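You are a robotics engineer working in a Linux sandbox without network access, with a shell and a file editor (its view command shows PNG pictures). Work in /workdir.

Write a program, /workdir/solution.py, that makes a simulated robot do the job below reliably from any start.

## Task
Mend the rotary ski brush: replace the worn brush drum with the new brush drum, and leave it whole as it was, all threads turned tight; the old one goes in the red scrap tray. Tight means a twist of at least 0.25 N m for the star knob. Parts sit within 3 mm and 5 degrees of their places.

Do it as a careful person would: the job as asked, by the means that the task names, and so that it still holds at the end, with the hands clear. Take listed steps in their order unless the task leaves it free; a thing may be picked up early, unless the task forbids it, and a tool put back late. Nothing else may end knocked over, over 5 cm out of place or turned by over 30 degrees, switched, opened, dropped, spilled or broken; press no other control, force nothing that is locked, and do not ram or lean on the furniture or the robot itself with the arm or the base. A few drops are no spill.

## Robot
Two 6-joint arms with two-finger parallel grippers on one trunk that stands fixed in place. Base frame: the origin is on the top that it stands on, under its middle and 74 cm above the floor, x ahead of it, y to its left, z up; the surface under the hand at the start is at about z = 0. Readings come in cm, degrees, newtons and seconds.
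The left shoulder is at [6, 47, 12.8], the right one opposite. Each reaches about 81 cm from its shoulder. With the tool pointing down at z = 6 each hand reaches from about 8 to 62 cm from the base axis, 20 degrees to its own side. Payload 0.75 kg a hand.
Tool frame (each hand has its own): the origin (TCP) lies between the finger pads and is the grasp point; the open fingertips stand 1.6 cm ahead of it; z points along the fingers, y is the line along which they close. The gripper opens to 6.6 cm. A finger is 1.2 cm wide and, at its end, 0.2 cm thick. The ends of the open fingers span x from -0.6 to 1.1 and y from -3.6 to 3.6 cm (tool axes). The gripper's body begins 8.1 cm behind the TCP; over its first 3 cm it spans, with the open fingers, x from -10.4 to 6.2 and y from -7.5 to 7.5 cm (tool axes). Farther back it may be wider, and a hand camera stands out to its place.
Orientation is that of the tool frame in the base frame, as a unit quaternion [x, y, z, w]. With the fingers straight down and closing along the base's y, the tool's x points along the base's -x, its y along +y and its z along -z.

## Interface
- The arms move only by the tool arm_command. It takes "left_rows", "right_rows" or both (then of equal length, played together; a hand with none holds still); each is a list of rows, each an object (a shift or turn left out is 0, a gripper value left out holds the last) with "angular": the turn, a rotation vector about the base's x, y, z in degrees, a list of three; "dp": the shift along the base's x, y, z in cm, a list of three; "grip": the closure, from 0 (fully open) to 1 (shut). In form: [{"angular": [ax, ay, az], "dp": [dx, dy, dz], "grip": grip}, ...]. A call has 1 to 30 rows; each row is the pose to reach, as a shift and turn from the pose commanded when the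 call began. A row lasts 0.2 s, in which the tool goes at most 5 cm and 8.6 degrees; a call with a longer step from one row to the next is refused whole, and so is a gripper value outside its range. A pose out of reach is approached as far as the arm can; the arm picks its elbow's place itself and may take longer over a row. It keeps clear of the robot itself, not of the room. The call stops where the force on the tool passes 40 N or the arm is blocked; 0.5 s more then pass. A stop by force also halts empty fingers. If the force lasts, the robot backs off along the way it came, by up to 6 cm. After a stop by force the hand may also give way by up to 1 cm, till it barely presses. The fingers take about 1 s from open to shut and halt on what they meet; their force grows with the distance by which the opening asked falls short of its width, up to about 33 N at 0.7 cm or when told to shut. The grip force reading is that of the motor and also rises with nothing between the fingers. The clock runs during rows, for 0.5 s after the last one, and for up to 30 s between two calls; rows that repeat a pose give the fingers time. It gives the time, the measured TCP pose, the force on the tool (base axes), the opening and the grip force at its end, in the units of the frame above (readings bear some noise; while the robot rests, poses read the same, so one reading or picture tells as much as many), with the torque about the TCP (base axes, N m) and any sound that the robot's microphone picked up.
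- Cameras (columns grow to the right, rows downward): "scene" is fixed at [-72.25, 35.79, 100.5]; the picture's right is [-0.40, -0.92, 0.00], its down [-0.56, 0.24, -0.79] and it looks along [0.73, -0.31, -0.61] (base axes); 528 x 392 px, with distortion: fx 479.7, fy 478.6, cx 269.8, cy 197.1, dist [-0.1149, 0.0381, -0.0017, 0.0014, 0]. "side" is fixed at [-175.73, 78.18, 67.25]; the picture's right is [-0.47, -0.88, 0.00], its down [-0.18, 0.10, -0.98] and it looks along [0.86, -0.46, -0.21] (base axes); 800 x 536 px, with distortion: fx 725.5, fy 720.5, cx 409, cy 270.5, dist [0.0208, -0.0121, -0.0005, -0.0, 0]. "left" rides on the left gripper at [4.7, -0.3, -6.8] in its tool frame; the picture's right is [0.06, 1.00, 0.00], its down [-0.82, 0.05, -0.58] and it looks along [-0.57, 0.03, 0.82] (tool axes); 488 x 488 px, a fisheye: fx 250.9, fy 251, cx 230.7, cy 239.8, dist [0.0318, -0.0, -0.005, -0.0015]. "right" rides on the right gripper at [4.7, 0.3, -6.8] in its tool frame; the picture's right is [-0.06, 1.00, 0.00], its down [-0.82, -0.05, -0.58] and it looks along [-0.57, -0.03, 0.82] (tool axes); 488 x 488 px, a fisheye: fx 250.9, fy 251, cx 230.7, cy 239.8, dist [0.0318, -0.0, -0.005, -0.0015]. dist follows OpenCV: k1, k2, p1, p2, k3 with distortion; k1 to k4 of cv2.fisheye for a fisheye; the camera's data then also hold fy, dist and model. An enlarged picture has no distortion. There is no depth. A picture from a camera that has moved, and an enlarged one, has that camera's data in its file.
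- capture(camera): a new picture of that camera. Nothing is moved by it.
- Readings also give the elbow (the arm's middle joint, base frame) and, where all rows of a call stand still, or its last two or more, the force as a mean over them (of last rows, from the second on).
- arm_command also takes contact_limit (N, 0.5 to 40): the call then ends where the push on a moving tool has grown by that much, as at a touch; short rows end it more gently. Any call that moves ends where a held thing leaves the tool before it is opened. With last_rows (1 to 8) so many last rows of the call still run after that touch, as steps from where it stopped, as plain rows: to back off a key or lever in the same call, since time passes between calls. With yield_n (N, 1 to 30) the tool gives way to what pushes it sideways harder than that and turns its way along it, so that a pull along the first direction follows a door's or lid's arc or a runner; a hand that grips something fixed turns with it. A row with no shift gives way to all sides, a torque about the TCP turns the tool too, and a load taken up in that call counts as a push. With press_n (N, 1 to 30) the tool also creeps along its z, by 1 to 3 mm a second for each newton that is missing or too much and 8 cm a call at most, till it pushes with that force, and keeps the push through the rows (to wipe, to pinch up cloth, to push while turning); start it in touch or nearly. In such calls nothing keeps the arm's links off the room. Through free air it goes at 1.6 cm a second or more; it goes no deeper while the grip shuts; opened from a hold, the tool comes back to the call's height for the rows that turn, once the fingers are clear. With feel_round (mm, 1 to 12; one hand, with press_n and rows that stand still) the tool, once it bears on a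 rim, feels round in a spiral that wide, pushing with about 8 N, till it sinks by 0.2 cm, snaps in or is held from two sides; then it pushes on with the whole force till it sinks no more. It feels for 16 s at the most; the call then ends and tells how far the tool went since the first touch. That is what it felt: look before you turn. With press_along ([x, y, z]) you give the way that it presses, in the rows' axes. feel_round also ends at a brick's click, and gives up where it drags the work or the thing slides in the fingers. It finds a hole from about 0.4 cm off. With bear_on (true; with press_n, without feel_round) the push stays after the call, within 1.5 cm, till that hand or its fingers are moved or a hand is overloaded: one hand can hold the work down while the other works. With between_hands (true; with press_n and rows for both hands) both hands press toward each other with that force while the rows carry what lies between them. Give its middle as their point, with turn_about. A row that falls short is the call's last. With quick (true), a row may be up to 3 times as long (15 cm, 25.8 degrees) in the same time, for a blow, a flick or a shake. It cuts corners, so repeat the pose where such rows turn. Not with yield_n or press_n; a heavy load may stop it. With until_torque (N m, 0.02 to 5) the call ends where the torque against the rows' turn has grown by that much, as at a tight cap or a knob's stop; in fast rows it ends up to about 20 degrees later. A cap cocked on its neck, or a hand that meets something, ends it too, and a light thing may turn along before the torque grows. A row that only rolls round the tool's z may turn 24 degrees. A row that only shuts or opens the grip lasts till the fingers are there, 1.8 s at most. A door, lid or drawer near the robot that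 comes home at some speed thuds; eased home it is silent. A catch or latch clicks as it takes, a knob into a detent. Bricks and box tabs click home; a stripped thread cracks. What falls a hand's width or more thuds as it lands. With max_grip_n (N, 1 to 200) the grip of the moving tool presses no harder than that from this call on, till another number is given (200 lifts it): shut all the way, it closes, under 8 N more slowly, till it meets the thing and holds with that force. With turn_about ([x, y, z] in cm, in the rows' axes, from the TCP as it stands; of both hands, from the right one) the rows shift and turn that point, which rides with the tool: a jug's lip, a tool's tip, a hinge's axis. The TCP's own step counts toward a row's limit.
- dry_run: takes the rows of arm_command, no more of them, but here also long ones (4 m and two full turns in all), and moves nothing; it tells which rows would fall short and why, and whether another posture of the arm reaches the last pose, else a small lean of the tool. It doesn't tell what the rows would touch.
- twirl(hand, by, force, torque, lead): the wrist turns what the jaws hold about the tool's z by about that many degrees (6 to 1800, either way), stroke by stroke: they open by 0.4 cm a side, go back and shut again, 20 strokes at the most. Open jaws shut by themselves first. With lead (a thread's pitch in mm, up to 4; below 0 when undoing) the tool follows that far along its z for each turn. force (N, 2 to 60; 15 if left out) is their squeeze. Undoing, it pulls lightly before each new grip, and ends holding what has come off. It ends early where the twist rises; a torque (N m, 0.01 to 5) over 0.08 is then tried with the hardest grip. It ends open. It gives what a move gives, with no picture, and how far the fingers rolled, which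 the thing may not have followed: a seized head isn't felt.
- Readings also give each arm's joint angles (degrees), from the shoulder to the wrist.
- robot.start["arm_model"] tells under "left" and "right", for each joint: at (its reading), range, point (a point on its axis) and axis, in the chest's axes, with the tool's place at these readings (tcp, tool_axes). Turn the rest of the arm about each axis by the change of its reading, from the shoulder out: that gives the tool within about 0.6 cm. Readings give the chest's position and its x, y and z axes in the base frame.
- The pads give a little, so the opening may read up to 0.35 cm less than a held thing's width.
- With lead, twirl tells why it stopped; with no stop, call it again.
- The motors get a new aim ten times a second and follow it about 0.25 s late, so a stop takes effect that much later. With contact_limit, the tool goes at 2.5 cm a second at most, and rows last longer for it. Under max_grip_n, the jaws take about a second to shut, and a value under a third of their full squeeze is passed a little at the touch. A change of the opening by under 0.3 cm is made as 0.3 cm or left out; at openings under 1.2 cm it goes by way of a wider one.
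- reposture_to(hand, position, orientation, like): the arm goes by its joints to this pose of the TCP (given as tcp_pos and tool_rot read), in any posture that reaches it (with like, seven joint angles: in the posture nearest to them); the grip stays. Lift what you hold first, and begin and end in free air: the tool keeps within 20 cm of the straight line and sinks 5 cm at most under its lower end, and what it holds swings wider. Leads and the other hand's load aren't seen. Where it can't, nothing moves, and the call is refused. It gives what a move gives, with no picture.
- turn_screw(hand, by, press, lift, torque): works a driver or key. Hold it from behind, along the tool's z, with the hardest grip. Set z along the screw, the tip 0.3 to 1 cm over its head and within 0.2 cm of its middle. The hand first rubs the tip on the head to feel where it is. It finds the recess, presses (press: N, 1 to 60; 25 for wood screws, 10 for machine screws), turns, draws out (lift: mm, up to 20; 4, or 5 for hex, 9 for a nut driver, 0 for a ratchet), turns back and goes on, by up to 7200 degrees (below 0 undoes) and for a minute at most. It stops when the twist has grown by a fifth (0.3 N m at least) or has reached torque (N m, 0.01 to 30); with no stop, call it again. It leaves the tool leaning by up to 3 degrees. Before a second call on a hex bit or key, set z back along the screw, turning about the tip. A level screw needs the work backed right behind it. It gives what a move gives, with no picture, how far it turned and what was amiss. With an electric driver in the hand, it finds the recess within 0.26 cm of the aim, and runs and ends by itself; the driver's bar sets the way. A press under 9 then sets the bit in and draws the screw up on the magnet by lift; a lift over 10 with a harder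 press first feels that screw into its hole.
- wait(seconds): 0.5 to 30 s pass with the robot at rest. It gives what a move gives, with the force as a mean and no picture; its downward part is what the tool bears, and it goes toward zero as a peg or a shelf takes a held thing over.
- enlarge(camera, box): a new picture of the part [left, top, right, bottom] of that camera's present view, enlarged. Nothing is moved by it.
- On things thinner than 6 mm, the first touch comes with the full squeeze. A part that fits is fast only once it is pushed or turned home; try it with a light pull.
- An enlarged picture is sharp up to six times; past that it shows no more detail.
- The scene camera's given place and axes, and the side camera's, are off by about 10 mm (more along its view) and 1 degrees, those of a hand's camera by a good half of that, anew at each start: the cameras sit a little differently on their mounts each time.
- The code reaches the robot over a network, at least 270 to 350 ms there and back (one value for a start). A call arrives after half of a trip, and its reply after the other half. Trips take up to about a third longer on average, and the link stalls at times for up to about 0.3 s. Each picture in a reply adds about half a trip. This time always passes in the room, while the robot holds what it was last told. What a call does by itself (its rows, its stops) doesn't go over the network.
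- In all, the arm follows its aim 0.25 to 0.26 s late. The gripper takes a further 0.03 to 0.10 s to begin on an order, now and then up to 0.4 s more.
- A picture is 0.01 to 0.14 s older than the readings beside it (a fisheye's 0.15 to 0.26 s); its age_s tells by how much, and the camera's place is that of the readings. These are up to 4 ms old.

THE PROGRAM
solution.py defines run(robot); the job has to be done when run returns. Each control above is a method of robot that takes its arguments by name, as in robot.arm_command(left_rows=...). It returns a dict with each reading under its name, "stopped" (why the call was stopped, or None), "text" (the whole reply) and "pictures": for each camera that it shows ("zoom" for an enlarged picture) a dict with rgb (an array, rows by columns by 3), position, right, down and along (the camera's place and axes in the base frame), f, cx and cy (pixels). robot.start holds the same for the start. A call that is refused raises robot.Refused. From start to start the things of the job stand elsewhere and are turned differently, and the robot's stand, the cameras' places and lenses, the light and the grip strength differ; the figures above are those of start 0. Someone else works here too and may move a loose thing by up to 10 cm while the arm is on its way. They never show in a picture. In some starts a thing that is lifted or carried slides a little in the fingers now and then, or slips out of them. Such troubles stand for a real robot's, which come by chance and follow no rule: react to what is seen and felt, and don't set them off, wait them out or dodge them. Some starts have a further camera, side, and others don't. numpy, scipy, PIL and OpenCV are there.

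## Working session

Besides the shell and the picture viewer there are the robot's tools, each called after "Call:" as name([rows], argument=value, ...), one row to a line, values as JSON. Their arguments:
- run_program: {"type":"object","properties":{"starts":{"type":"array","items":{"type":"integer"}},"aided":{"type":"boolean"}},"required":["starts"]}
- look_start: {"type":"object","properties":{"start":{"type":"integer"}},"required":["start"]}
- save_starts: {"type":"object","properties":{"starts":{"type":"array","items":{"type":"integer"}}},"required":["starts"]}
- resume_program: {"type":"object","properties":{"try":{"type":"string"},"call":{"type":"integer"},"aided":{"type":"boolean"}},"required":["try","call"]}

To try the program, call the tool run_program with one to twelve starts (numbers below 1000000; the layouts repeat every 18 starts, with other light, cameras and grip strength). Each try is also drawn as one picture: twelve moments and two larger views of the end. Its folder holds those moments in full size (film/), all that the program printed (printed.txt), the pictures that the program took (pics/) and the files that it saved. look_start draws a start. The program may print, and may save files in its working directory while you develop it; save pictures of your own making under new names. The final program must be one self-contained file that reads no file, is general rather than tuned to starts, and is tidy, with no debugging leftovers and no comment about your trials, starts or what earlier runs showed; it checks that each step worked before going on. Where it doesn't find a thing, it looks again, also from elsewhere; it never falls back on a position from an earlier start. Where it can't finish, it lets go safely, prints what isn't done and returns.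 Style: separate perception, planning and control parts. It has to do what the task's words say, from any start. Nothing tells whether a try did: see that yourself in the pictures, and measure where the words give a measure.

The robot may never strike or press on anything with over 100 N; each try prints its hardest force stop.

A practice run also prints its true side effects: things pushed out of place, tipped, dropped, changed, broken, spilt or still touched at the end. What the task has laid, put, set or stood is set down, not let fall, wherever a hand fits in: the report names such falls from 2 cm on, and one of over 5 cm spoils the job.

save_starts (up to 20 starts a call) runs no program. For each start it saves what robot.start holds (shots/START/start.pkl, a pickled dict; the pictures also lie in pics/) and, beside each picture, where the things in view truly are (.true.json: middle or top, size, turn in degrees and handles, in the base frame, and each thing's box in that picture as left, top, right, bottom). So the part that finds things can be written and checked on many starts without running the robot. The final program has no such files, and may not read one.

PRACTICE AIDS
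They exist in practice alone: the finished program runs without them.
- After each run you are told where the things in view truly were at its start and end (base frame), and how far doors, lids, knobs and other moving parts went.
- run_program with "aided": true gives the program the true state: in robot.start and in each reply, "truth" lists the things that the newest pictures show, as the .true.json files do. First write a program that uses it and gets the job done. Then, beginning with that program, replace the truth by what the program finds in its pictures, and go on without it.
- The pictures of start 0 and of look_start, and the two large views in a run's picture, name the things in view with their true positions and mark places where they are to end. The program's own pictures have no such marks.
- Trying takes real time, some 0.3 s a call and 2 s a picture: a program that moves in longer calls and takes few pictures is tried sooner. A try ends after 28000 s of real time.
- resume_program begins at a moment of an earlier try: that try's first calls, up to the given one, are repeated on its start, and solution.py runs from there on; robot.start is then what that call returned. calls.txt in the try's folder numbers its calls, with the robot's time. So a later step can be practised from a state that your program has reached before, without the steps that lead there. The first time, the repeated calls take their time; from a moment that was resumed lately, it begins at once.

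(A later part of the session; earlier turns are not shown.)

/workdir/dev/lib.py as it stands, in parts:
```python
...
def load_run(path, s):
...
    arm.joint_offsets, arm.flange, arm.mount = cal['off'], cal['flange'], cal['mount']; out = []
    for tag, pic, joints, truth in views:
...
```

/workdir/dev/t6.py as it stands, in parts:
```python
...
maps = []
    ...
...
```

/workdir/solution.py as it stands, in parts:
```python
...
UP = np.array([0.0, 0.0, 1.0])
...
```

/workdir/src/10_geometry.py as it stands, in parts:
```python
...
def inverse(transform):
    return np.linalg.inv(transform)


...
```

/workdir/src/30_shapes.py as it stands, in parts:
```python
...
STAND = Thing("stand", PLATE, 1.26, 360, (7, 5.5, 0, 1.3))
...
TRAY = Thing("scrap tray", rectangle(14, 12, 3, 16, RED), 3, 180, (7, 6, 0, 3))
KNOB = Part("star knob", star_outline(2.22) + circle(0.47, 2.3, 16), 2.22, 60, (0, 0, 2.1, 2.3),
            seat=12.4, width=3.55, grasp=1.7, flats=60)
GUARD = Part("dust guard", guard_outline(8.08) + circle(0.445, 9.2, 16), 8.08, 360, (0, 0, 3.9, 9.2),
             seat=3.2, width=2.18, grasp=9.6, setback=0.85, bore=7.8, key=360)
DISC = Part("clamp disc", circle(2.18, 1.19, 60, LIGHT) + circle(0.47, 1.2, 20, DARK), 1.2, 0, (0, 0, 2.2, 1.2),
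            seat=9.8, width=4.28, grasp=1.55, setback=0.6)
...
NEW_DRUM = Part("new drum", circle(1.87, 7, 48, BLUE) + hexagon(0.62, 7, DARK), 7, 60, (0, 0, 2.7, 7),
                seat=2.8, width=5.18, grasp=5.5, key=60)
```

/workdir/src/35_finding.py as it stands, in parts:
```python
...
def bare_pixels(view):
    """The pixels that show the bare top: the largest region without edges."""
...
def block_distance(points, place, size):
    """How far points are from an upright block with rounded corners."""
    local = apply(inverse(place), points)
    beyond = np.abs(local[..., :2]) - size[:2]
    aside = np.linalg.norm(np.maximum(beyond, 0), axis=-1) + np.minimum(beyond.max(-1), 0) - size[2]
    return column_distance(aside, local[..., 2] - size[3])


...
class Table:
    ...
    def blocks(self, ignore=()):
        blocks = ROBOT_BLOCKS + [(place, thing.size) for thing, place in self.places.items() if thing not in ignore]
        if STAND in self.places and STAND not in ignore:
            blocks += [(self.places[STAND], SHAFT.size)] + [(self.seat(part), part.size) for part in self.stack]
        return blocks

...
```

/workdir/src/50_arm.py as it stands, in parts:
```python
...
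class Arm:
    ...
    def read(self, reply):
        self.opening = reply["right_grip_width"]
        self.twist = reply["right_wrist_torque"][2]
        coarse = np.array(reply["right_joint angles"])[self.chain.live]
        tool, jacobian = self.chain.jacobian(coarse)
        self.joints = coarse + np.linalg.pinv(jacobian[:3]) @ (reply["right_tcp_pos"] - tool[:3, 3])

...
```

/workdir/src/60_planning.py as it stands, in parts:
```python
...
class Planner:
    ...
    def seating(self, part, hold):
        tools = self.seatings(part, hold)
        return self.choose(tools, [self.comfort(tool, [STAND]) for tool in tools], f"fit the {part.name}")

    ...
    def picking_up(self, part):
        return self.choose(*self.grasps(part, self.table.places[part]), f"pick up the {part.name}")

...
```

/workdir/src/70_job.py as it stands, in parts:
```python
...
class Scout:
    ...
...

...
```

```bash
        self.calibrate()
        self.read_survey(NEW_DRUM, TRAY)

    def read_survey(self, *things):
        views = [self.arm.view(picture) for picture in self.pictures]
        self.table.map_bare(views)
        for thing in things:
            self.record(thing, self.find(thing, views))
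        self.table.map_clutter()

    def find(self, thing, views):
        return find_thing(WHOLE_BRUSH if thing is STAND and GUARD in self.table.stack else thing, views, self.table)

    def record(self, thing, place):
        if place is None:
            raise Mishap(f"the {thing.name} is not to be seen")
        self.table.places[thing] = place

    def calibrate(self):
        arm, brush, sightings = self.arm, self.table.places[STAND], []
        middle, _ = self.planner.strokes(brush[:3, 3] + 18 * UP)
        for back, height, swing, lean in STATIONS:
            station = hand_pose(brush[:3, 3] + height * UP + back * heading(middle + swing), middle + swing, lean)
            if self.planner.freedom(station) > 1 and self.planner.room(station) > 0:
                self.travel(station)
                view = arm.look_at(apply(brush, 11 * UP), 7.5)
                seen = sight(view, WHOLE_BRUSH, brush, reach=3, rise=1.2, turn=6, tilt=5)
                if seen is not None:
                    sightings.append((view.joints, inverse(view.camera) @ seen))
                    brush = upright(apply(seen, SHAFT_TIP * UP) - SHAFT_TIP * UP, yaw_of(seen))
        self.record(STAND, calibrate_joints(arm, sightings) if len(sightings) >= 4 else None)

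    def search(self, thing):
        """Looks for a thing that is not where it was: from above that place, then from all over."""
        last, views = self.table.places[thing], []
        self.travel(self.planner.viewpoint(last, back=10 * bool(self.arm.load), height=28))
        for view in itertools.chain([self.arm.look()], self.tour(SURVEY + WIDER_SURVEY)):
            views.append(view)
            place = self.find(thing, views[-4:])
            if place is not None:
                break
        self.record(thing, place)

    def glance(self, thing):
        """With a part in the hand, looks past it at a thing. Tells whether that is still in its place."""
        place = self.table.places[thing]
        self.travel(self.planner.viewpoint(place, back=14, height=max(20, 15 + self.arm.load.grasp)))
        view = self.arm.look_at(apply(place, thing.face * UP), thing.radius + 2)
        seen = sight(view, thing, place, reach=2.2, turn=12)
        if seen is None:
            self.search(thing)
        elif apart(seen, place) > (0.8 if thing is STAND else 0):
            self.record(thing, seen)
        return seen is not None and apart(seen, place) < 0.8

    def inspect_stand(self):
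        """Measures the stand from right above it. Gives the picture."""
        for _ in range(4):
            stand = self.table.places[STAND]
            self.travel(self.planner.viewpoint(stand, back=0, height=18.5), FULL_OPENING)
            view = self.arm.look_at(apply(stand, 11 * UP), 6)
            seen = sight(view, STAND, stand, reach=2.2, turn=12)
            if seen is None:
                self.search(STAND)
                continue
            shaft = None if KNOB in self.table.stack else sight(view, SHAFT, seen, reach=0.3)
            self.record(STAND, seen if shaft is None else upright(shaft[:3, 3], yaw_of(seen)))
            if apart(seen, stand) < 1.2:
                return view
        raise Mishap("the stand cannot be measured")

    def seated(self, part):
        """The part's pose on the shaft, or None if it is not seen in its seat."""
        view = self.inspect_stand()
        seat = self.table.seat(part)
        seen = sight(view, part, seat, reach=0.5, rise=1.2)
        return seen if seen is not None and apart(seen, seat) < 0.4 and abs(seen[2, 3] - part.seat) < 0.8 else None

    def close_look(self, part):
        place = self.table.places[part]
        view = self.arm.look_at(apply(place, part.face * UP), part.radius + 2.2)
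        return sight(view, part, place, reach=2.2, rise=1.2)

    def approach(self, part):
        """Brings the hand over a part on the top, till it sees it there. Gives the pose to grasp it in."""
        for _ in range(6):
            place, tool = self.table.places[part], self.planner.picking_up(part)
            self.travel(moved(tool, 4.5 * UP), FULL_OPENING)
            seen = self.close_look(part)
            if seen is None:
                self.search(part)
                continue
            self.record(part, seen)
            if apart(seen, place) < 1.2 and abs(wrap(yaw_of(seen) - yaw_of(place), part.period or 360)) < 8:
                return seen @ inverse(place) @ tool
        raise Mishap(f"the {part.name} cannot be made out")

    def measure_hold(self):
        """Sees how the part now sits in the fingers, for it may have slid."""
        arm, part = self.arm, self.arm.load
        view = arm.look_at(apply(arm.pose @ arm.hold, part.face * UP), part.radius + 1, through_load=True)
        seen = sight(view, part, view.tool @ arm.hold, reach=0.8, rise=1.2, turn=12, tilt=5)
        if seen is None:
            raise Mishap(f"the {part.name} sits badly in the fingers")
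        arm.hold = inverse(view.tool) @ seen


# =============================================================================
# Control: handling the parts
# =============================================================================

class Handler:
    """Takes parts off the shaft or the top, and puts them there."""

    def __init__(self, scout):
        self.scout, self.arm, self.table, self.planner = scout, scout.arm, scout.table, scout.planner

    def grasp(self, part, place, tool):
        """From above, takes hold of the part at place and lifts it a little."""
        arm = self.arm
        arm.go(moved(tool, 2.6 * UP), part.width + 2.2)
        if arm.lower([moved(tool, height * UP) for height in (1.5, 0.7, 0)]) and arm.height > tool[2, 3] + 0.6:
            raise Mishap(f"the fingers met something over the {part.name}")
        arm.grip(0)
        if abs(arm.opening - part.width) > 0.5:
            raise Mishap(f"the fingers missed the {part.name}")
        self.lift(part, place)

    def lift(self, part, place):
        arm, table = self.arm, self.table
        arm.load, arm.hold = part, inverse(arm.pose) @ place
        table.places.pop(part, None)
        if part in table.stack:
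            table.stack.remove(part)
        arm.go(moved(arm.goal, 1.5 * UP))

    def lift_over_shaft(self):
        foot = (self.arm.pose @ self.arm.hold)[2, 3]
        self.arm.go(moved(self.arm.goal, max(0, SHAFT_TIP + 2 - foot) * UP))

    def take_off(self, part):
        seen = self.scout.seated(part)
        if seen is None:
            raise Mishap(f"the {part.name} is not seen on the shaft")
        tool = self.planner.taking_off(part)
        self.scout.travel(at_height(tool, max(tool[2, 3] + 3, SHAFT_TIP + 2)))
        self.grasp(part, upright(self.table.seat(part)[:3, 3], yaw_of(seen)), tool)
        self.lift_over_shaft()

    def pick_up(self, part):
        tool = self.scout.approach(part)
        self.grasp(part, self.table.places[part], tool)

    def let_go(self):
        arm, part = self.arm, self.arm.load
        arm.ease()
        arm.load = None
        arm.go(moved(arm.goal, 4.5 * UP), part.width + 1.1)

    def set_down(self, tool):
        """Stands the held part where it would be with the hand in this pose, feeling for the ground."""
        arm, part = self.arm, self.arm.load
        position = (tool @ arm.hold)[:3, 3]
        self.scout.travel(moved(tool, 3 * UP))
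        self.scout.measure_hold()
        tool = putting(arm.hold, position, azimuth_of(tool))
        arm.go(moved(tool, 1.4 * UP))
        if not arm.lower(line(arm.goal, moved(tool, -1.8 * UP), 0.4)):
            raise Mishap(f"there is nothing under the {part.name}")
        place = arm.pose @ arm.hold
        self.table.places[part] = upright(place[:3, 3], yaw_of(place))
        self.let_go()
        seen = self.scout.close_look(part)
        if seen is None:
            self.scout.search(part)
        else:
            self.scout.record(part, seen)

    def park(self):
        self.set_down(self.planner.parking(self.arm.load, self.arm.hold))

    def hover_over_shaft(self, tool):
        """Holds the part's bore just over the shaft. Gives the hand's pose with the part in its seat."""
        arm, part = self.arm, self.arm.load
        if not self.scout.glance(STAND):
            raise Mishap("the stand has been moved")
        self.scout.travel(moved(tool, (SHAFT_TIP + 2 - part.seat) * UP))
        self.scout.measure_hold()
        if part.key:
            tool = min(self.planner.seatings(part, arm.hold), key=lambda end: abs(wrap(azimuth_of(end) - azimuth_of(tool))))
        else:
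            tool = putting(arm.hold, self.table.seat(part)[:3, 3], azimuth_of(tool))
        if self.planner.freedom(tool) < 0.5:
            raise Mishap(f"the {part.name} sits too crookedly in the fingers")
        arm.settle(moved(tool, (SHAFT_TIP + 0.5 - part.seat - part.bore) * UP))
        return tool

    def put_on(self):
        """Slides the held part down the shaft to its seat."""
        arm, part = self.arm, self.arm.load
        tool = self.hover_over_shaft(self.planner.seating(part, arm.hold))
        entered = moved(tool, (SHAFT_TIP - 0.7 - part.seat - part.bore) * UP)
        near = moved(tool, 0.8 * UP)
        way = line(arm.goal, entered, 0.41) + line(entered, near, 1.0) + line(near, moved(tool, -1.2 * UP), 0.41)
        for _ in range(3):
            if not arm.lower(way):
                raise Mishap(f"the {part.name} missed the shaft")
            if arm.height < tool[2, 3] + 0.8:
                self.table.stack.append(part)
                self.let_go()
                return
            arm.feel_for_hole()
        raise Mishap(f"the {part.name} does not go onto the shaft")


# =============================================================================
# Control: turning the knob
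# =============================================================================

UNDO, TIGHTEN = 1, -1
LEAD = 0.125 / 360              # cm to the degree
THREAD = 0.72                   # how far the knob is from its seat when it leaves the thread
JAWS_APART = 5.4
TIGHT = 0.42                    # N m: well over what is asked, and under what turns the whole stand


class Turner:
    """Turns the knob a sixth of a turn at a time, by swinging the hand round the shaft."""

    def __init__(self, handler):
        self.handler, self.scout, self.arm, self.table = handler, handler.scout, handler.arm, handler.table
        self.undone = 0.0           # degrees from tight
        self.axis = self.yaw = self.middle = self.lean = None

    @property
    def knob(self):
        return upright(np.r_[self.axis, KNOB.seat + np.clip(self.undone * LEAD, 0, THREAD)], self.yaw)

    def tool(self, azimuth):
        return hand_pose(apply(self.knob, KNOB.grasp * UP), azimuth, self.lean)

    def arc(self, first, last, step=7.5):
        count = int(np.ceil(abs(last - first) / step - 0.3)) or 1
        return [self.tool(azimuth) for azimuth in np.linspace(first, last, count + 1)[1:]]

    def span(self, way):
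        """The azimuths at which the next stroke begins, square to the knob's flats, and ends."""
        last = self.middle + 30 * way
        return last - way * ((way * (last - self.yaw) - 4) % 60 + 4), last

    def note(self, seen):
        if seen is None:
            raise Mishap("the knob is not seen on the shaft")
        self.axis, self.yaw = seen[:2, 3], yaw_of(seen)

    def reach(self, way):
        """Puts the open jaws round the knob."""
        view = self.scout.inspect_stand()
        self.note(sight(view, KNOB, moved(self.table.seat(KNOB), THREAD / 2 * UP), reach=0.6, rise=0.8))
        self.middle, self.lean = self.handler.planner.strokes(apply(self.knob, KNOB.grasp * UP))
        tool = self.tool(self.span(way)[0])
        self.scout.travel(moved(tool, 3 * UP))
        self.arm.go(tool, JAWS_APART)

    def turn(self, first, last, opening=None):
        self.arm.follow(self.arc(first, last), opening, free=False)
        if abs(self.arm.opening - KNOB.width) > 0.3:
            raise Mishap("the fingers missed the knob")
        self.undone += last - first
        self.yaw = last

    def swing_back(self, way, look):
        self.arm.follow(self.arc(self.yaw, self.span(way)[0]), JAWS_APART)
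        if look:
            view = self.arm.look_at(apply(self.knob, KNOB.face * UP), KNOB.radius + 1)
            self.note(sight(view, KNOB, self.knob, reach=0.6, rise=0.4, turn=12))
            self.arm.go(self.tool(self.span(way)[0]))

    def take_off(self):
        self.reach(UNDO)
        for count in range(1, 50):
            self.turn(*self.span(UNDO), opening=0)
            if self.undone * LEAD > THREAD - 0.07 and self.arm.rises():
                self.handler.lift(KNOB, at_height(self.knob, self.arm.height - KNOB.grasp))
                return
            self.swing_back(UNDO, look=count % 8 == 1)
        raise Mishap("the knob does not come off")

    def start_thread(self):
        """Sets the held knob on the shaft and turns it till a light pull shows that it has caught."""
        arm, seat = self.arm, self.table.seat(KNOB)
        self.axis = seat[:2, 3]
        self.middle, self.lean = self.handler.planner.strokes(apply(seat, (KNOB.grasp + THREAD) * UP))
        tool = self.handler.hover_over_shaft(putting(arm.hold, seat[:3, 3], self.middle + 25))
        if not arm.lower(line(arm.goal, moved(tool, -0.3 * UP), 0.3)):
            raise Mishap("the knob missed the shaft")
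        pressing = at_height(tool, arm.height - 0.3)
        arm.follow([swung(pressing, seat[:3, 3], -turn) for turn in np.linspace(7, 50, 7)], free=False)
        if arm.rises():
            raise Mishap("the knob's thread did not catch")
        self.yaw = yaw_of(arm.pose @ arm.hold)
        self.undone = min(self.undone, THREAD / LEAD + 90) - 50
        self.table.stack.append(KNOB)
        self.handler.let_go()

    def tighten(self):
        """Runs the knob down, the last turns in small steps, till its twist has grown by TIGHT."""
        self.reach(TIGHTEN)
        twists = []
        for count in itertools.count(1):
            first, last = self.span(TIGHTEN)
            if self.undone > 240 or len(twists) < 1:
                self.turn(first, last, opening=0)
                twists.append(self.arm.twist)
                if twists[-1] > np.median(twists) + TIGHT:
                    break
            elif self.creep(first, last, np.median(twists)):
                break
            if self.undone < -300:
                raise Mishap("the knob does not get tight")
            self.swing_back(TIGHTEN, look=count % 8 == 1)
        self.arm.go(moved(self.arm.goal, 4 * UP), JAWS_APART)

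    def creep(self, first, last, idle):
        """One stroke in small steps. Tells whether the knob got tight in it."""
        self.arm.grip(0)
        twist = 0
        while first > last and twist < TIGHT:
            step = min(first - last, 12 if twist < 0.12 else 5)
            self.turn(first, first - step)
            first, twist = first - step, self.arm.twist - idle
        return twist >= TIGHT


# =============================================================================
# The job
# =============================================================================

class Job:
    """The steps of the repair. Each can be begun anew from whatever a mishap has left."""

    def __init__(self, robot):
        self.robot = robot
        self.arm, self.table = Arm(robot), Table()
        self.planner = Planner(self.arm, self.table)
        self.scout = Scout(self.arm, self.table, self.planner)
        self.handler = Handler(self.scout)
        self.turner = Turner(self.handler)

    def steps(self):
        return [("find the things", self.scout.get_bearings),
                ("take off the star knob", lambda: self.remove(KNOB)),
                ("take off the dust guard", lambda: self.remove(GUARD)),
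                ("take off the clamp disc", lambda: self.remove(DISC)),
                ("put the worn drum in the scrap tray", self.scrap),
                ("fit the new drum", lambda: self.fit(NEW_DRUM)),
                ("fit the clamp disc", lambda: self.fit(DISC)),
                ("fit the dust guard", lambda: self.fit(GUARD)),
                ("tighten the star knob", self.screw_on),
                ("check that the worn drum is in the tray", self.check_tray)]

    def fetch(self, part):
        if part not in self.table.stack:
            self.handler.pick_up(part)
        elif part is KNOB:
            self.turner.take_off()
        else:
            self.handler.take_off(part)

    def remove(self, part):
        if part in self.table.stack:
            self.fetch(part)
            self.handler.park()

    def in_tray(self):
        places = self.table.places
        return WORN_DRUM in places and block_distance(places[WORN_DRUM][:3, 3], places[TRAY], (*TRAY.size[:3], 9)) < -2.5

    def scrap(self):
        if not self.in_tray():
            self.fetch(WORN_DRUM)
            if not self.scout.glance(TRAY):
                self.scout.glance(TRAY)
            self.handler.set_down(self.planner.choose(*self.planner.tray_poses(self.arm.hold), "reach into the tray"))
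        self.check_tray_from_here()

    def check_tray_from_here(self):
        place = self.table.places[TRAY]
        self.scout.travel(self.planner.viewpoint(place, back=0, height=18), FULL_OPENING)
        seen = sight(self.arm.look_at(apply(place, TRAY.face * UP), TRAY.radius + 2), TRAY, place, reach=2.2, turn=12)
        if seen is None:
            self.scout.search(TRAY)
        else:
            self.scout.record(TRAY, seen)
        seen = self.scout.close_look(WORN_DRUM)
        if seen is None:
            self.scout.search(WORN_DRUM)
        else:
            self.scout.record(WORN_DRUM, seen)
        if not self.in_tray():
            raise Mishap("the worn drum is not in the tray")

    def check_tray(self):
        self.scrap()

    def fit(self, part):
        if part not in self.table.stack:
            self.fetch(part)
            self.handler.put_on()
        seen = self.scout.seated(part)
        if seen is None:
            self.table.stack.remove(part)
            self.look_for(part, self.table.places[STAND])
            raise Mishap(f"the {part.name} is not in its seat")
        if part is GUARD and abs(wrap(yaw_of(seen) - yaw_of(self.table.places[STAND]))) > 2.5:
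            self.fetch(part)
            raise Mishap("the dust guard is askew")

    def screw_on(self):
        if KNOB not in self.table.stack:
            self.fetch(KNOB)
            self.turner.start_thread()
        self.turner.tighten()
        seen = self.scout.seated(KNOB)
        if seen is None or seen[2, 3] > KNOB.seat + 0.45:
            self.fetch(KNOB)
            raise Mishap("the knob got tight above its seat")

    def look_for(self, part, where):
        """Finds a part that left the fingers over this place."""
        if apart(where, self.table.places[STAND]) < 2 and self.scout.seated(part) is not None:
            self.table.stack.append(part)
        else:
            self.table.places[part] = at_height(upright(where[:3, 3]), 0)
            self.scout.search(part)

    def recover(self):
        """Gets back to an empty hand in free air, with every part accounted for."""
        arm, table = self.arm, self.table
        if arm.load:
            if apart(arm.pose @ arm.hold, table.places[STAND]) < 5:
                self.handler.lift_over_shaft()
            self.handler.park()
        where = arm.pose
        arm.go(at_height(arm.pose, max(arm.height, 19)), min(arm.opening + 1.5, FULL_OPENING) if arm.opening > 1 else 3)
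        arm.grip(FULL_OPENING)
        if NEW_DRUM in table.places or TRAY in table.places:
            for part in (KNOB, GUARD, DISC, WORN_DRUM, NEW_DRUM):
                if part not in table.stack and part not in table.places:
                    self.look_for(part, where)
            self.scout.inspect_stand()

    def insist(self, step):
        for attempt in range(5):
            try:
                if attempt:
                    self.recover()
                step()
                return True
            except (Mishap, self.robot.Refused) as trouble:
                print(f"Trouble: {trouble}")
        return False

    def withdraw(self):
        """Sets down whatever is held and takes the hand up and away."""
        if self.arm.load:
            self.recover()
        self.arm.go(at_height(self.arm.pose, max(self.arm.height, 20)), FULL_OPENING)
        self.scout.travel(hand_pose(*SURVEY[0], 35))


def run(robot):
    job = Job(robot)
    steps = job.steps()
    while steps and job.insist(steps[0][1]):
        steps.pop(0)
    job.insist(job.withdraw)
    print("Not done: " + "; ".join(name for name, _ in steps) if steps else "The brush is mended.")
E
cat > dev/dbg.py <<'E'


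import pickle, os, copyreg, time, functools, traceback
np.set_printoptions(precision=2, suppress=True, linewidth=190)
NAMES = {'star knob': 'star knob', 'dust guard': 'dust guard', 'clamp disc': 'clamp disc', 'worn drum': 'worn brush drum', 'new drum': 'new brush drum', 'scrap tray': 'red scrap tray', 'stand': 'brush stand', 'brush': 'brush stand', 'shaft': 'brush stand'}
THINGS = {t.name: t for t in (STAND, WHOLE_BRUSH, SHAFT, TRAY, KNOB, GUARD, DISC, WORN_DRUM, NEW_DRUM)}
LOG = None
def log(*a):
    if LOG is not None: print(*a, file=LOG, flush=True)
class Spy:
    def __init__(s, robot): s.r = robot; s.start = robot.start; s.Refused = robot.Refused; s.truth = robot.start.get('truth') or []; s.log = []; s.n = 0; s.last = robot.start; s.t = 0
    def __getattr__(s, name):
        def call(**kw):
            s.n += 1; r = getattr(s.r, name)(**kw)
            if r.get('truth'): s.truth = r['truth'] + [dict(t, stale=True) for t in s.truth if t['name'] not in [u['name'] for u in r['truth']]]
            s.log.append((name, kw, {k: v for k, v in r.items() if k != 'pictures'}))
            if 't' in r:
                s.last = r; s.t = r['t']
                extra = [x for x in r['text'].split('\n') if not x.startswith(('left_', 'right_', 'chest', 't:', 'right joints'))]
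                if extra: log('   >>', s.n, str(extra)[:400])
            return r
        return call
    def thing(s, name):
        for t in s.truth:
            if t['name'] == NAMES.get(name, name): return t
        return dict(name=name, centre=[0,0,0], yaw=0, tilt=0, foot_top_z=[0,0], stale=True)
    def brief(s, name):
        t = s.thing(name); return f"{name} {t.get('centre')} y{t['yaw']} t{t.get('tilt')} f{t.get('foot_top_z', [0])[0]}{' (stale)' if t.get('stale') else ''}"
def overlay(view, outline, name, scale=1.5):
    im = cv2.resize(np.clip(255*(view.rgb[:,:,::-1]/255.)**0.7,0,255).astype(np.uint8), None, fx=scale, fy=scale, interpolation=cv2.INTER_CUBIC)
    if outline is not None:
        px = view.project(outline.points)
        for u, ok in zip((px+0.5)*scale-0.5, view.shows(px)):
            if np.abs(u).max() < 1e4: cv2.circle(im, (int(u[0]*16), int(u[1]*16)), 14, (0,255,0) if ok else (0,0,255), -1, cv2.LINE_AA, 4)
    if name: cv2.imwrite(name, im)
    return im
def enc(x):
    if isinstance(x, Thing): return ('THING', x.name)
    if isinstance(x, dict): return {enc(k): enc(v) for k, v in x.items()}
    if isinstance(x, list): return [enc(v) for v in x]
    return x
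def dec(x):
    if isinstance(x, tuple) and len(x) == 2 and isinstance(x[0], str) and x[0] == 'THING': return THINGS[x[1]]
    if isinstance(x, dict): return {dec(k): dec(v) for k, v in x.items()}
    if isinstance(x, list): return [dec(v) for v in x]
    return x
def plain(o): return enc({k: v for k, v in vars(o).items() if not isinstance(v, (Arm, Table, Planner, Scout, Handler, Turner, Kinematics, View, Spy)) and k != 'robot'})
def save_job(job, name, **kw):
    pickle.dump(dict({k: plain(getattr(job, k)) for k in ('arm', 'table', 'scout', 'turner')}, start=job.robot.start, n=job.robot.n, truth=job.robot.truth, **kw), open(name, 'wb'))
def load_job(robot, name):
    d = pickle.load(open(name, 'rb')); robot.start = d['start']; robot.n = d['n']; robot.truth = d['truth']; job = Job(robot)
    for k in ('arm', 'table', 'scout', 'turner'): vars(getattr(job, k)).update(dec(d[k]))
    return job, d
SIGHTS = []
def instrument(robot, job):
    g = globals(); plain_sight, plain_fit, plain_find = g['sight'], g['fit_pose'], g['find_thing']; last = {}
    def fit(*a, **k):
        r = plain_fit(*a, **k); last['fit'] = r; return r
    def spy_sight(view, thing, guess, **k):
        t0 = time.process_time(); r = plain_sight(view, thing, guess, **k); T, q = last['fit']
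        log(f'   sight#{len(SIGHTS)} {thing.name} q{q:.2f}', T[:3,3], f'y{yaw_of(T):.1f} t{tilt_of(T):.1f} d', gap(T, guess)[:3], '|', robot.brief(thing.name), f'{time.process_time()-t0:.1f}s', 'NONE' if r is None else '')
        SIGHTS.append(dict(thing=thing.name, picture=view.picture, camera=view.camera, tool=view.tool, hidden=np.packbits(view.hidden), guess=guess, k=k, found=T, q=q, truth=robot.truth, n=robot.n))
        return r
    def spy_find(thing, views, table):
        t0 = time.process_time(); r = plain_find(thing, views, table)
        log('   find', thing.name, None if r is None else (r[:2,3], round(yaw_of(r))), '|', robot.brief(thing.name), f'{time.process_time()-t0:.1f}s'); return r
    g['sight'], g['fit_pose'], g['find_thing'] = spy_sight, fit, spy_find
    arm = job.arm
    def state():
        e = gap(arm.pose, arm.goal); r = robot.last
        return f"p{arm.pose[:3,3]} az{azimuth_of(arm.pose):.0f} err{e[:3]} w{arm.opening} F{r['right_wrist_force']} Tz{arm.twist}" + (' | ' + robot.brief(arm.load.name) if arm.load else '')
    def trace(cls, name, level, after=True):
        f = getattr(cls, name)
        @functools.wraps(f)
        def w(self, *a, **k):
            args = ' '.join(x.name if isinstance(x, Thing) else f'{x:.0f}' if isinstance(x, (int, float)) else '' for x in a)
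            if level < 2: log(' '*level + f'[{robot.n} {robot.t}] {name} {args}')
            r = f(self, *a, **k)
            if level >= 2: log(' '*level + f'[{robot.n} {robot.t}] {name} {args}', r if isinstance(r, bool) else '', state(), robot.brief('star knob') + ' ' + robot.brief('stand') if name == 'turn' else '')
            return r
        setattr(cls, name, w)
    for cls, names in ((Job, 'remove scrap fit screw_on recover look_for withdraw'), (Scout, 'get_bearings')):
        for n in names.split(): trace(cls, n, 0)
    for cls, names in ((Scout, 'calibrate search glance inspect_stand approach measure_hold'), (Handler, 'grasp take_off let_go set_down put_on'), (Turner, 'reach take_off start_thread tighten')):
        for n in names.split(): trace(cls, n, 1)
    trace(Turner, 'turn', 2)
    for n in 'follow grip lower rises feel_for_hole'.split(): trace(Arm, n, 4)
    plain_init = Mishap.__init__
    def init(self, *a): log('!!!! MISHAP', robot.n, robot.t, *a, state()); Exception.__init__(self, *a)
    Mishap.__init__ = init
def dev_run(robot, state=None, only=None):
    global LOG
    LOG = open('log.txt', 'w'); robot = Spy(robot); first = 0
    if state: job, d = load_job(robot, state); first = d['step']
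    else: job = Job(robot)
    instrument(robot, job); steps = job.steps(); done = True
    try:
        for k in range(first, only or len(steps)):
            if k: save_job(job, f'state{k}.pkl', step=k); log(f'==== step {k} at call {robot.n}')
            if not job.insist(steps[k][1]): print('NOT DONE', steps[k][0]); done = False; break
        if not only: job.insist(job.withdraw)
        else: save_job(job, f'state{only}.pkl', step=only)
        print('done' if done else 'gave up', robot.n, robot.t)
    finally:
        pickle.dump(SIGHTS, open('sights.pkl', 'wb')); pickle.dump(robot.log, open('calls.pkl', 'wb'))
E
cat > dev/lib.py <<'E'
import glob, json, pickle, sys, os
for _f in sorted(glob.glob('/workdir/src/*.py')): exec(compile(open(_f).read(), _f, 'exec'))
exec(compile(open('/workdir/dev/dbg.py').read(), '/workdir/dev/dbg.py', 'exec'))
def shot(s):
    start = pickle.load(open(f'/workdir/shots/{s}/start.pkl','rb')); seen = {}
    for f in glob.glob(f'/workdir/shots/{s}/pics/*.true.json'):
        d = json.load(open(f)); d = d if isinstance(d, list) else d.get('things', d)
        for t in d: seen[t['name']] = t
    return start, seen
class Stub:
    Refused = KeyError
    def dry_run(s, **k): return {'text': ''}
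def load_run(path, s):
    views, log, truth0, cal = pickle.load(open(path + '/views.pkl', 'rb')); r = Stub(); r.start = shot(s % 18)[0]; job = Job(r); arm = job.arm
    arm.joint_offsets, arm.flange, arm.mount = cal['off'], cal['flange'], cal['mount']; out = []
    for tag, pic, joints, truth in views:
        v = arm.view(pic); v.tag = tag; v.truth = {t['name']: t for t in truth}; v.j0 = joints; out.append(v)
    return job, out, log
def load_sights(path):
    out = []
    for s in pickle.load(open(path + '/sights.pkl', 'rb')):
        v = View(s['picture'], s['camera']); v.tool = s['tool']; v.hidden = np.unpackbits(s['hidden'])[:v.hidden.size].reshape(v.hidden.shape) > 0
        s['view'] = v; s['T'] = THINGS[s['thing']]; s['truth'] = {t['name']: t for t in s['truth']}; out.append(s)
    return out
E
cat > dev/t6.py <<'E'
exec(open('/workdir/dev/lib.py').read())
maps = []
for s in (18,20,22,24,25,30,34,35):
    job, views, _ = load_run(f'runs/024_start{s}', s); arm, tb, pl, sc = job.arm, job.table, job.planner, job.scout
    t0 = time.time(); sc.pictures = [v.picture for v in views[:4]]; sc.read_survey(STAND, NEW_DRUM, TRAY)
    print(s, 'joints', np.abs(views[2].joints - views[2].j0).max().round(2), {k.name: (v[:2,3], round(yaw_of(v))) for k, v in tb.places.items()}, f'{time.time()-t0:.1f}s')
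    qs = []
    for v in views[4:11]:
        r = sight(v, WHOLE_BRUSH, moved(tb.places[STAND], [1.5,-1.5,.7]), reach=3, rise=1.2, turn=6, tilt=5); qs.append(None if r is None else apply(r, [0,0,13.2]).round(1).tolist())
    print('   ', qs, f'{time.time()-t0:.1f}s')
    def D(T): return f'{T[:2,3].round(0)} az{azimuth_of(T):.0f} c{pl.clearance(T, [STAND, NEW_DRUM]):.1f} f{pl.freedom(T):.0f}'
    t0 = time.time(); print('    strokes', pl.strokes(apply(tb.places[STAND], 14.1*UP)), f'{time.time()-t0:.1f}s', 'view', D(pl.viewpoint(tb.places[STAND], 0, 18.5)))
    for part in (KNOB, GUARD, DISC):
        t0 = time.time(); G = pl.taking_off(part); tb.stack.remove(part); hold = inverse(G) @ tb.seat(part)
        P = pl.parking(part, hold); T = P @ hold; tb.places[part] = T; print('    ', part.name, D(G), '-> park', D(P), f'{time.time()-t0:.1f}s')
    tb.stack.clear(); hold = inverse(grasp_pose(WORN_DRUM, np.eye(4), 0)); Y = pl.best(*pl.tray_poses(hold)); print('     tray', D(Y), 'glance', D(pl.viewpoint(tb.places[TRAY], 14, 20.5)), D(pl.viewpoint(tb.places[STAND], 14, 20.5)))
    for part in (NEW_DRUM, DISC, GUARD, KNOB):
        t0 = time.time(); G = pl.picking_up(part); S = pl.seating(part, inverse(G) @ tb.places[part]); print('    ', part.name, D(G), '-> seat', D(S), f'{time.time()-t0:.1f}s')
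    m = np.zeros(MAP_SIZE+(3,), np.uint8); m[tb.bare] = (0,120,0); m[tb.clutter < 0] += np.array((0,0,200), np.uint8)
    for b in tb.blocks(): m[np.abs(block_distance(tb.cells - 5*UP, *b)) < 0.6] = 255
    maps.append(cv2.resize(m[::-1,::-1], (379,300), interpolation=cv2.INTER_NEAREST))
cv2.imwrite('tmp/m.png', np.vstack([np.hstack(maps[:4]), np.hstack(maps[4:])]))
E
python3 dev/t6.py
```

```text
18 joints 0.18 {'stand': (array([  4.06, -16.67]), -46), 'new drum': (array([13.31, -0.62]), 20), 'scrap tray': (array([ 31.39, -27.97]), -5)} 4.1s
    [[4.1, -16.6, 13.2], [4.1, -16.6, 13.2], [4.1, -16.6, 13.1], [4.2, -16.6, 13.2], [4.0, -16.6, 13.2], [4.1, -16.6, 13.1], [4.1, -16.6, 13.1]] 5.7s
    strokes (np.float64(-15.000000000000014), 42) 0.1s view [  4. -17.] az-20 c7.8 f9
     star knob [  4. -17.] az-10 c7.3 f8 -> park [ 37. -42.] az-77 c0.6 f51 0.9s
     dust guard [  5. -17.] az-10 c7.8 f10 -> park [ 37. -55.] az-119 c-0.8 f37 0.7s
     clamp disc [  5. -17.] az-20 c8.2 f10 -> park [ 18. -10.] az-33 c0.5 f24 0.7s
     tray [ 31. -28.] az-50 c1.7 f52 glance [ 34. -42.] az-80 c11.5 f32 [ 17. -21.] az-20 c9.3 f29
     new drum [13. -1.] az-60 c3.6 f8 -> seat [  4. -17.] az-6 c7.1 f8 0.4s
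     clamp disc [ 18. -10.] az-29 c0.5 f24 -> seat [  5. -17.] az-16 c8.0 f10 0.1s
     dust guard [ 37. -55.] az-115 c-0.8 f37 -> seat [  5. -17.] az-6 c7.6 f9 0.2sTraceback (most recent call last):
  File "/workdir/dev/t6.py", line 18, in <module>
    t0 = time.time(); G = pl.picking_up(part); S = pl.seating(part, inverse(G) @ tb.places[part]); print('    ', part.name, D(G), '-> seat', D(S), f'{time.time()-t0:.1f}s')
                          ~~~~~~~~~~~~~^^^^^^
  File "/workdir/src/60_planning.py", line 119, in picking_up
    return self.choose(*self.grasps(part, self.table.places[part]), f"pick up the {part.name}")
           ~~~~~~~~~~~^^^^^^^^^^^^^^^^^^^^^^^^^^^^^^^^^^^^^^^^^^^^^^^^^^^^^^^^^^^^^^^^^^^^^^^^^
  File "/workdir/src/60_planning.py", line 89, in choose
    raise Mishap(f"the hand has no room to {purpose}")
Mishap: the hand has no room to pick up the star knob
```

```bash
cd /workdir && python3 - <<'E'
s = open('dev/t6.py').read()
s = s.replace("""    for part in (NEW_DRUM, DISC, GUARD, KNOB):
        t0 = time.time(); G = pl.picking_up(part); S = pl.seating(part, inverse(G) @ tb.places[part]); print('    ', part.name, D(G), '-> seat', D(S), f'{time.time()-t0:.1f}s')
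    m = np.zeros(MAP_SIZE+(3,), np.uint8); m[tb.bare] = (0,120,0); m[tb.clutter < 0] += np.array((0,0,200), np.uint8)
    for b in tb.blocks(): m[np.abs(block_distance(tb.cells - 5*UP, *b)) < 0.6] = 255
    maps.append(cv2.resize(m[::-1,::-1], (379,300), interpolation=cv2.INTER_NEAREST))
""", """    m = np.zeros(MAP_SIZE+(3,), np.uint8); m[tb.bare] = (0,120,0); m[tb.clutter < 0] += np.array((0,0,200), np.uint8)
    for b in tb.blocks(): m[np.abs(block_distance(tb.cells - 5*UP, *b)) < 0.6] = 255
    maps.append(cv2.resize(m[::-1,::-1], (480,380), interpolation=cv2.INTER_NEAREST))
    for part in (NEW_DRUM, DISC, GUARD, KNOB):
        t0 = time.time(); G = pl.picking_up(part); S = pl.seating(part, inverse(G) @ tb.places[part]); print('    ', part.name, D(G), '-> seat', D(S), f'{time.time()-t0:.1f}s'); del tb.places[part]
""").replace("""    qs = []
    for v in views[4:11]:""", """    qs = []
    for v in views[4:5]:""")
open('dev/t6.py','w').write(s)
E
python3 dev/t6.py 2>&1 | cut -c1-150
```

```text
18 joints 0.18 {'stand': (array([  4.06, -16.67]), -46), 'new drum': (array([13.31, -0.62]), 20), 'scrap tray': (array([ 31.39, -27.97]), -5)} 3.8s
    [[4.1, -16.6, 13.2]] 4.0s
    strokes (np.float64(-15.000000000000014), 42) 0.1s view [  4. -17.] az-20 c7.8 f9
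     star knob [  4. -17.] az-10 c7.3 f8 -> park [ 37. -42.] az-77 c0.6 f51 0.8s
     dust guard [  5. -17.] az-10 c7.8 f10 -> park [ 37. -55.] az-119 c-0.8 f37 0.8s
     clamp disc [  5. -17.] az-20 c8.2 f10 -> park [ 18. -10.] az-33 c0.5 f24 0.8s
     tray [ 31. -28.] az-50 c1.7 f52 glance [ 34. -42.] az-80 c11.5 f32 [ 17. -21.] az-20 c9.3 f29
     new drum [13. -1.] az-60 c3.6 f8 -> seat [  4. -17.] az-6 c7.1 f8 0.5s
     clamp disc [ 18. -10.] az-29 c0.5 f24 -> seat [  5. -17.] az-16 c8.0 f10 0.2s
     dust guard [ 37. -55.] az-115 c-0.8 f37 -> seat [  5. -17.] az-6 c7.6 f9 0.2s
     star knob [ 37. -42.] az-53 c0.6 f46 -> seat [  4. -17.] az-16 c7.7 f9 0.1s
20 joints 0.05 {'stand': (array([ 10.31, -16.57]), -46), 'new drum': (array([ 49.13, -30.84]), 50), 'scrap tray': (array([ 33.71, -25.8 ]), 66)} 3.7s
    [[10.4, -16.5, 13.2]] 3.9s
    strokes (np.float64(-4.999999999999986), 42) 0.1s view [ 10. -17.] az-0 c10.1 f15
     star knob [ 10. -17.] az-0 c10.1 f16 -> park [ 37. -42.] az-77 c0.6 f51 0.8s
     dust guard [ 11. -17.] az-10 c10.8 f19 -> park [ 39. -55.] az-98 c-0.8 f42 0.8s
Traceback (most recent call last):
  File "/workdir/dev/t6.py", line 15, in <module>
    P = pl.parking(part, hold); T = P @ hold; tb.places[part] = T; print('    ', part.name, D(G), '-> park', D(P), f'{time.time()-t0:.1f}s')
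  File "/workdir/src/60_planning.py", line 165, in parking
    return self.choose(tools, merits, f"set the {part.name} down")
           ~~~~~~~~~~~^^^^^^^^^^^^^^^^^^^^^^^^^^^^^^^^^^^^^^^^^^^^
  File "/workdir/src/60_planning.py", line 89, in choose
    raise Mishap(f"the hand has no room to {purpose}")
Mishap: the hand has no room to set the clamp disc down
```

```bash
cd /workdir && cat > dev/t7.py <<'E'
exec(open('/workdir/dev/lib.py').read())
maps = []
for s in (18,20,22,24,25,30,34,35):
    job, views, _ = load_run(f'runs/024_start{s}', s); arm, tb, pl, sc = job.arm, job.table, job.planner, job.scout
    sc.pictures = [v.picture for v in views[:4]]; sc.read_survey(STAND, NEW_DRUM, TRAY)
    m = np.zeros(MAP_SIZE+(3,), np.uint8); m[tb.bare] = (0,120,0); m[tb.clutter < 0] += np.array((0,0,200), np.uint8)
    for b in tb.blocks(): m[np.abs(block_distance(tb.cells - 5*UP, *b)) < 0.6] = 255
    m[(tb.cells[...,0] % 10 == 0) & (tb.cells[...,1] % 10 == 0)] = (255,255,0)
    maps.append(cv2.resize(m[::-1,::-1], (480,380), interpolation=cv2.INTER_NEAREST))
    if s == 18: top = np.hstack([cv2.resize(np.where(bare_pixels(v)[...,None], v.rgb[:,:,::-1]*.6+[0,70,0], v.rgb[:,:,::-1]).astype(np.uint8), (480,480)) for v in views[:4]])
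cv2.imwrite('tmp/m.png', np.vstack([top, np.hstack(maps[:4]), np.hstack(maps[4:])]))
E
python3 dev/t7.py
```

```text
(no output)
```

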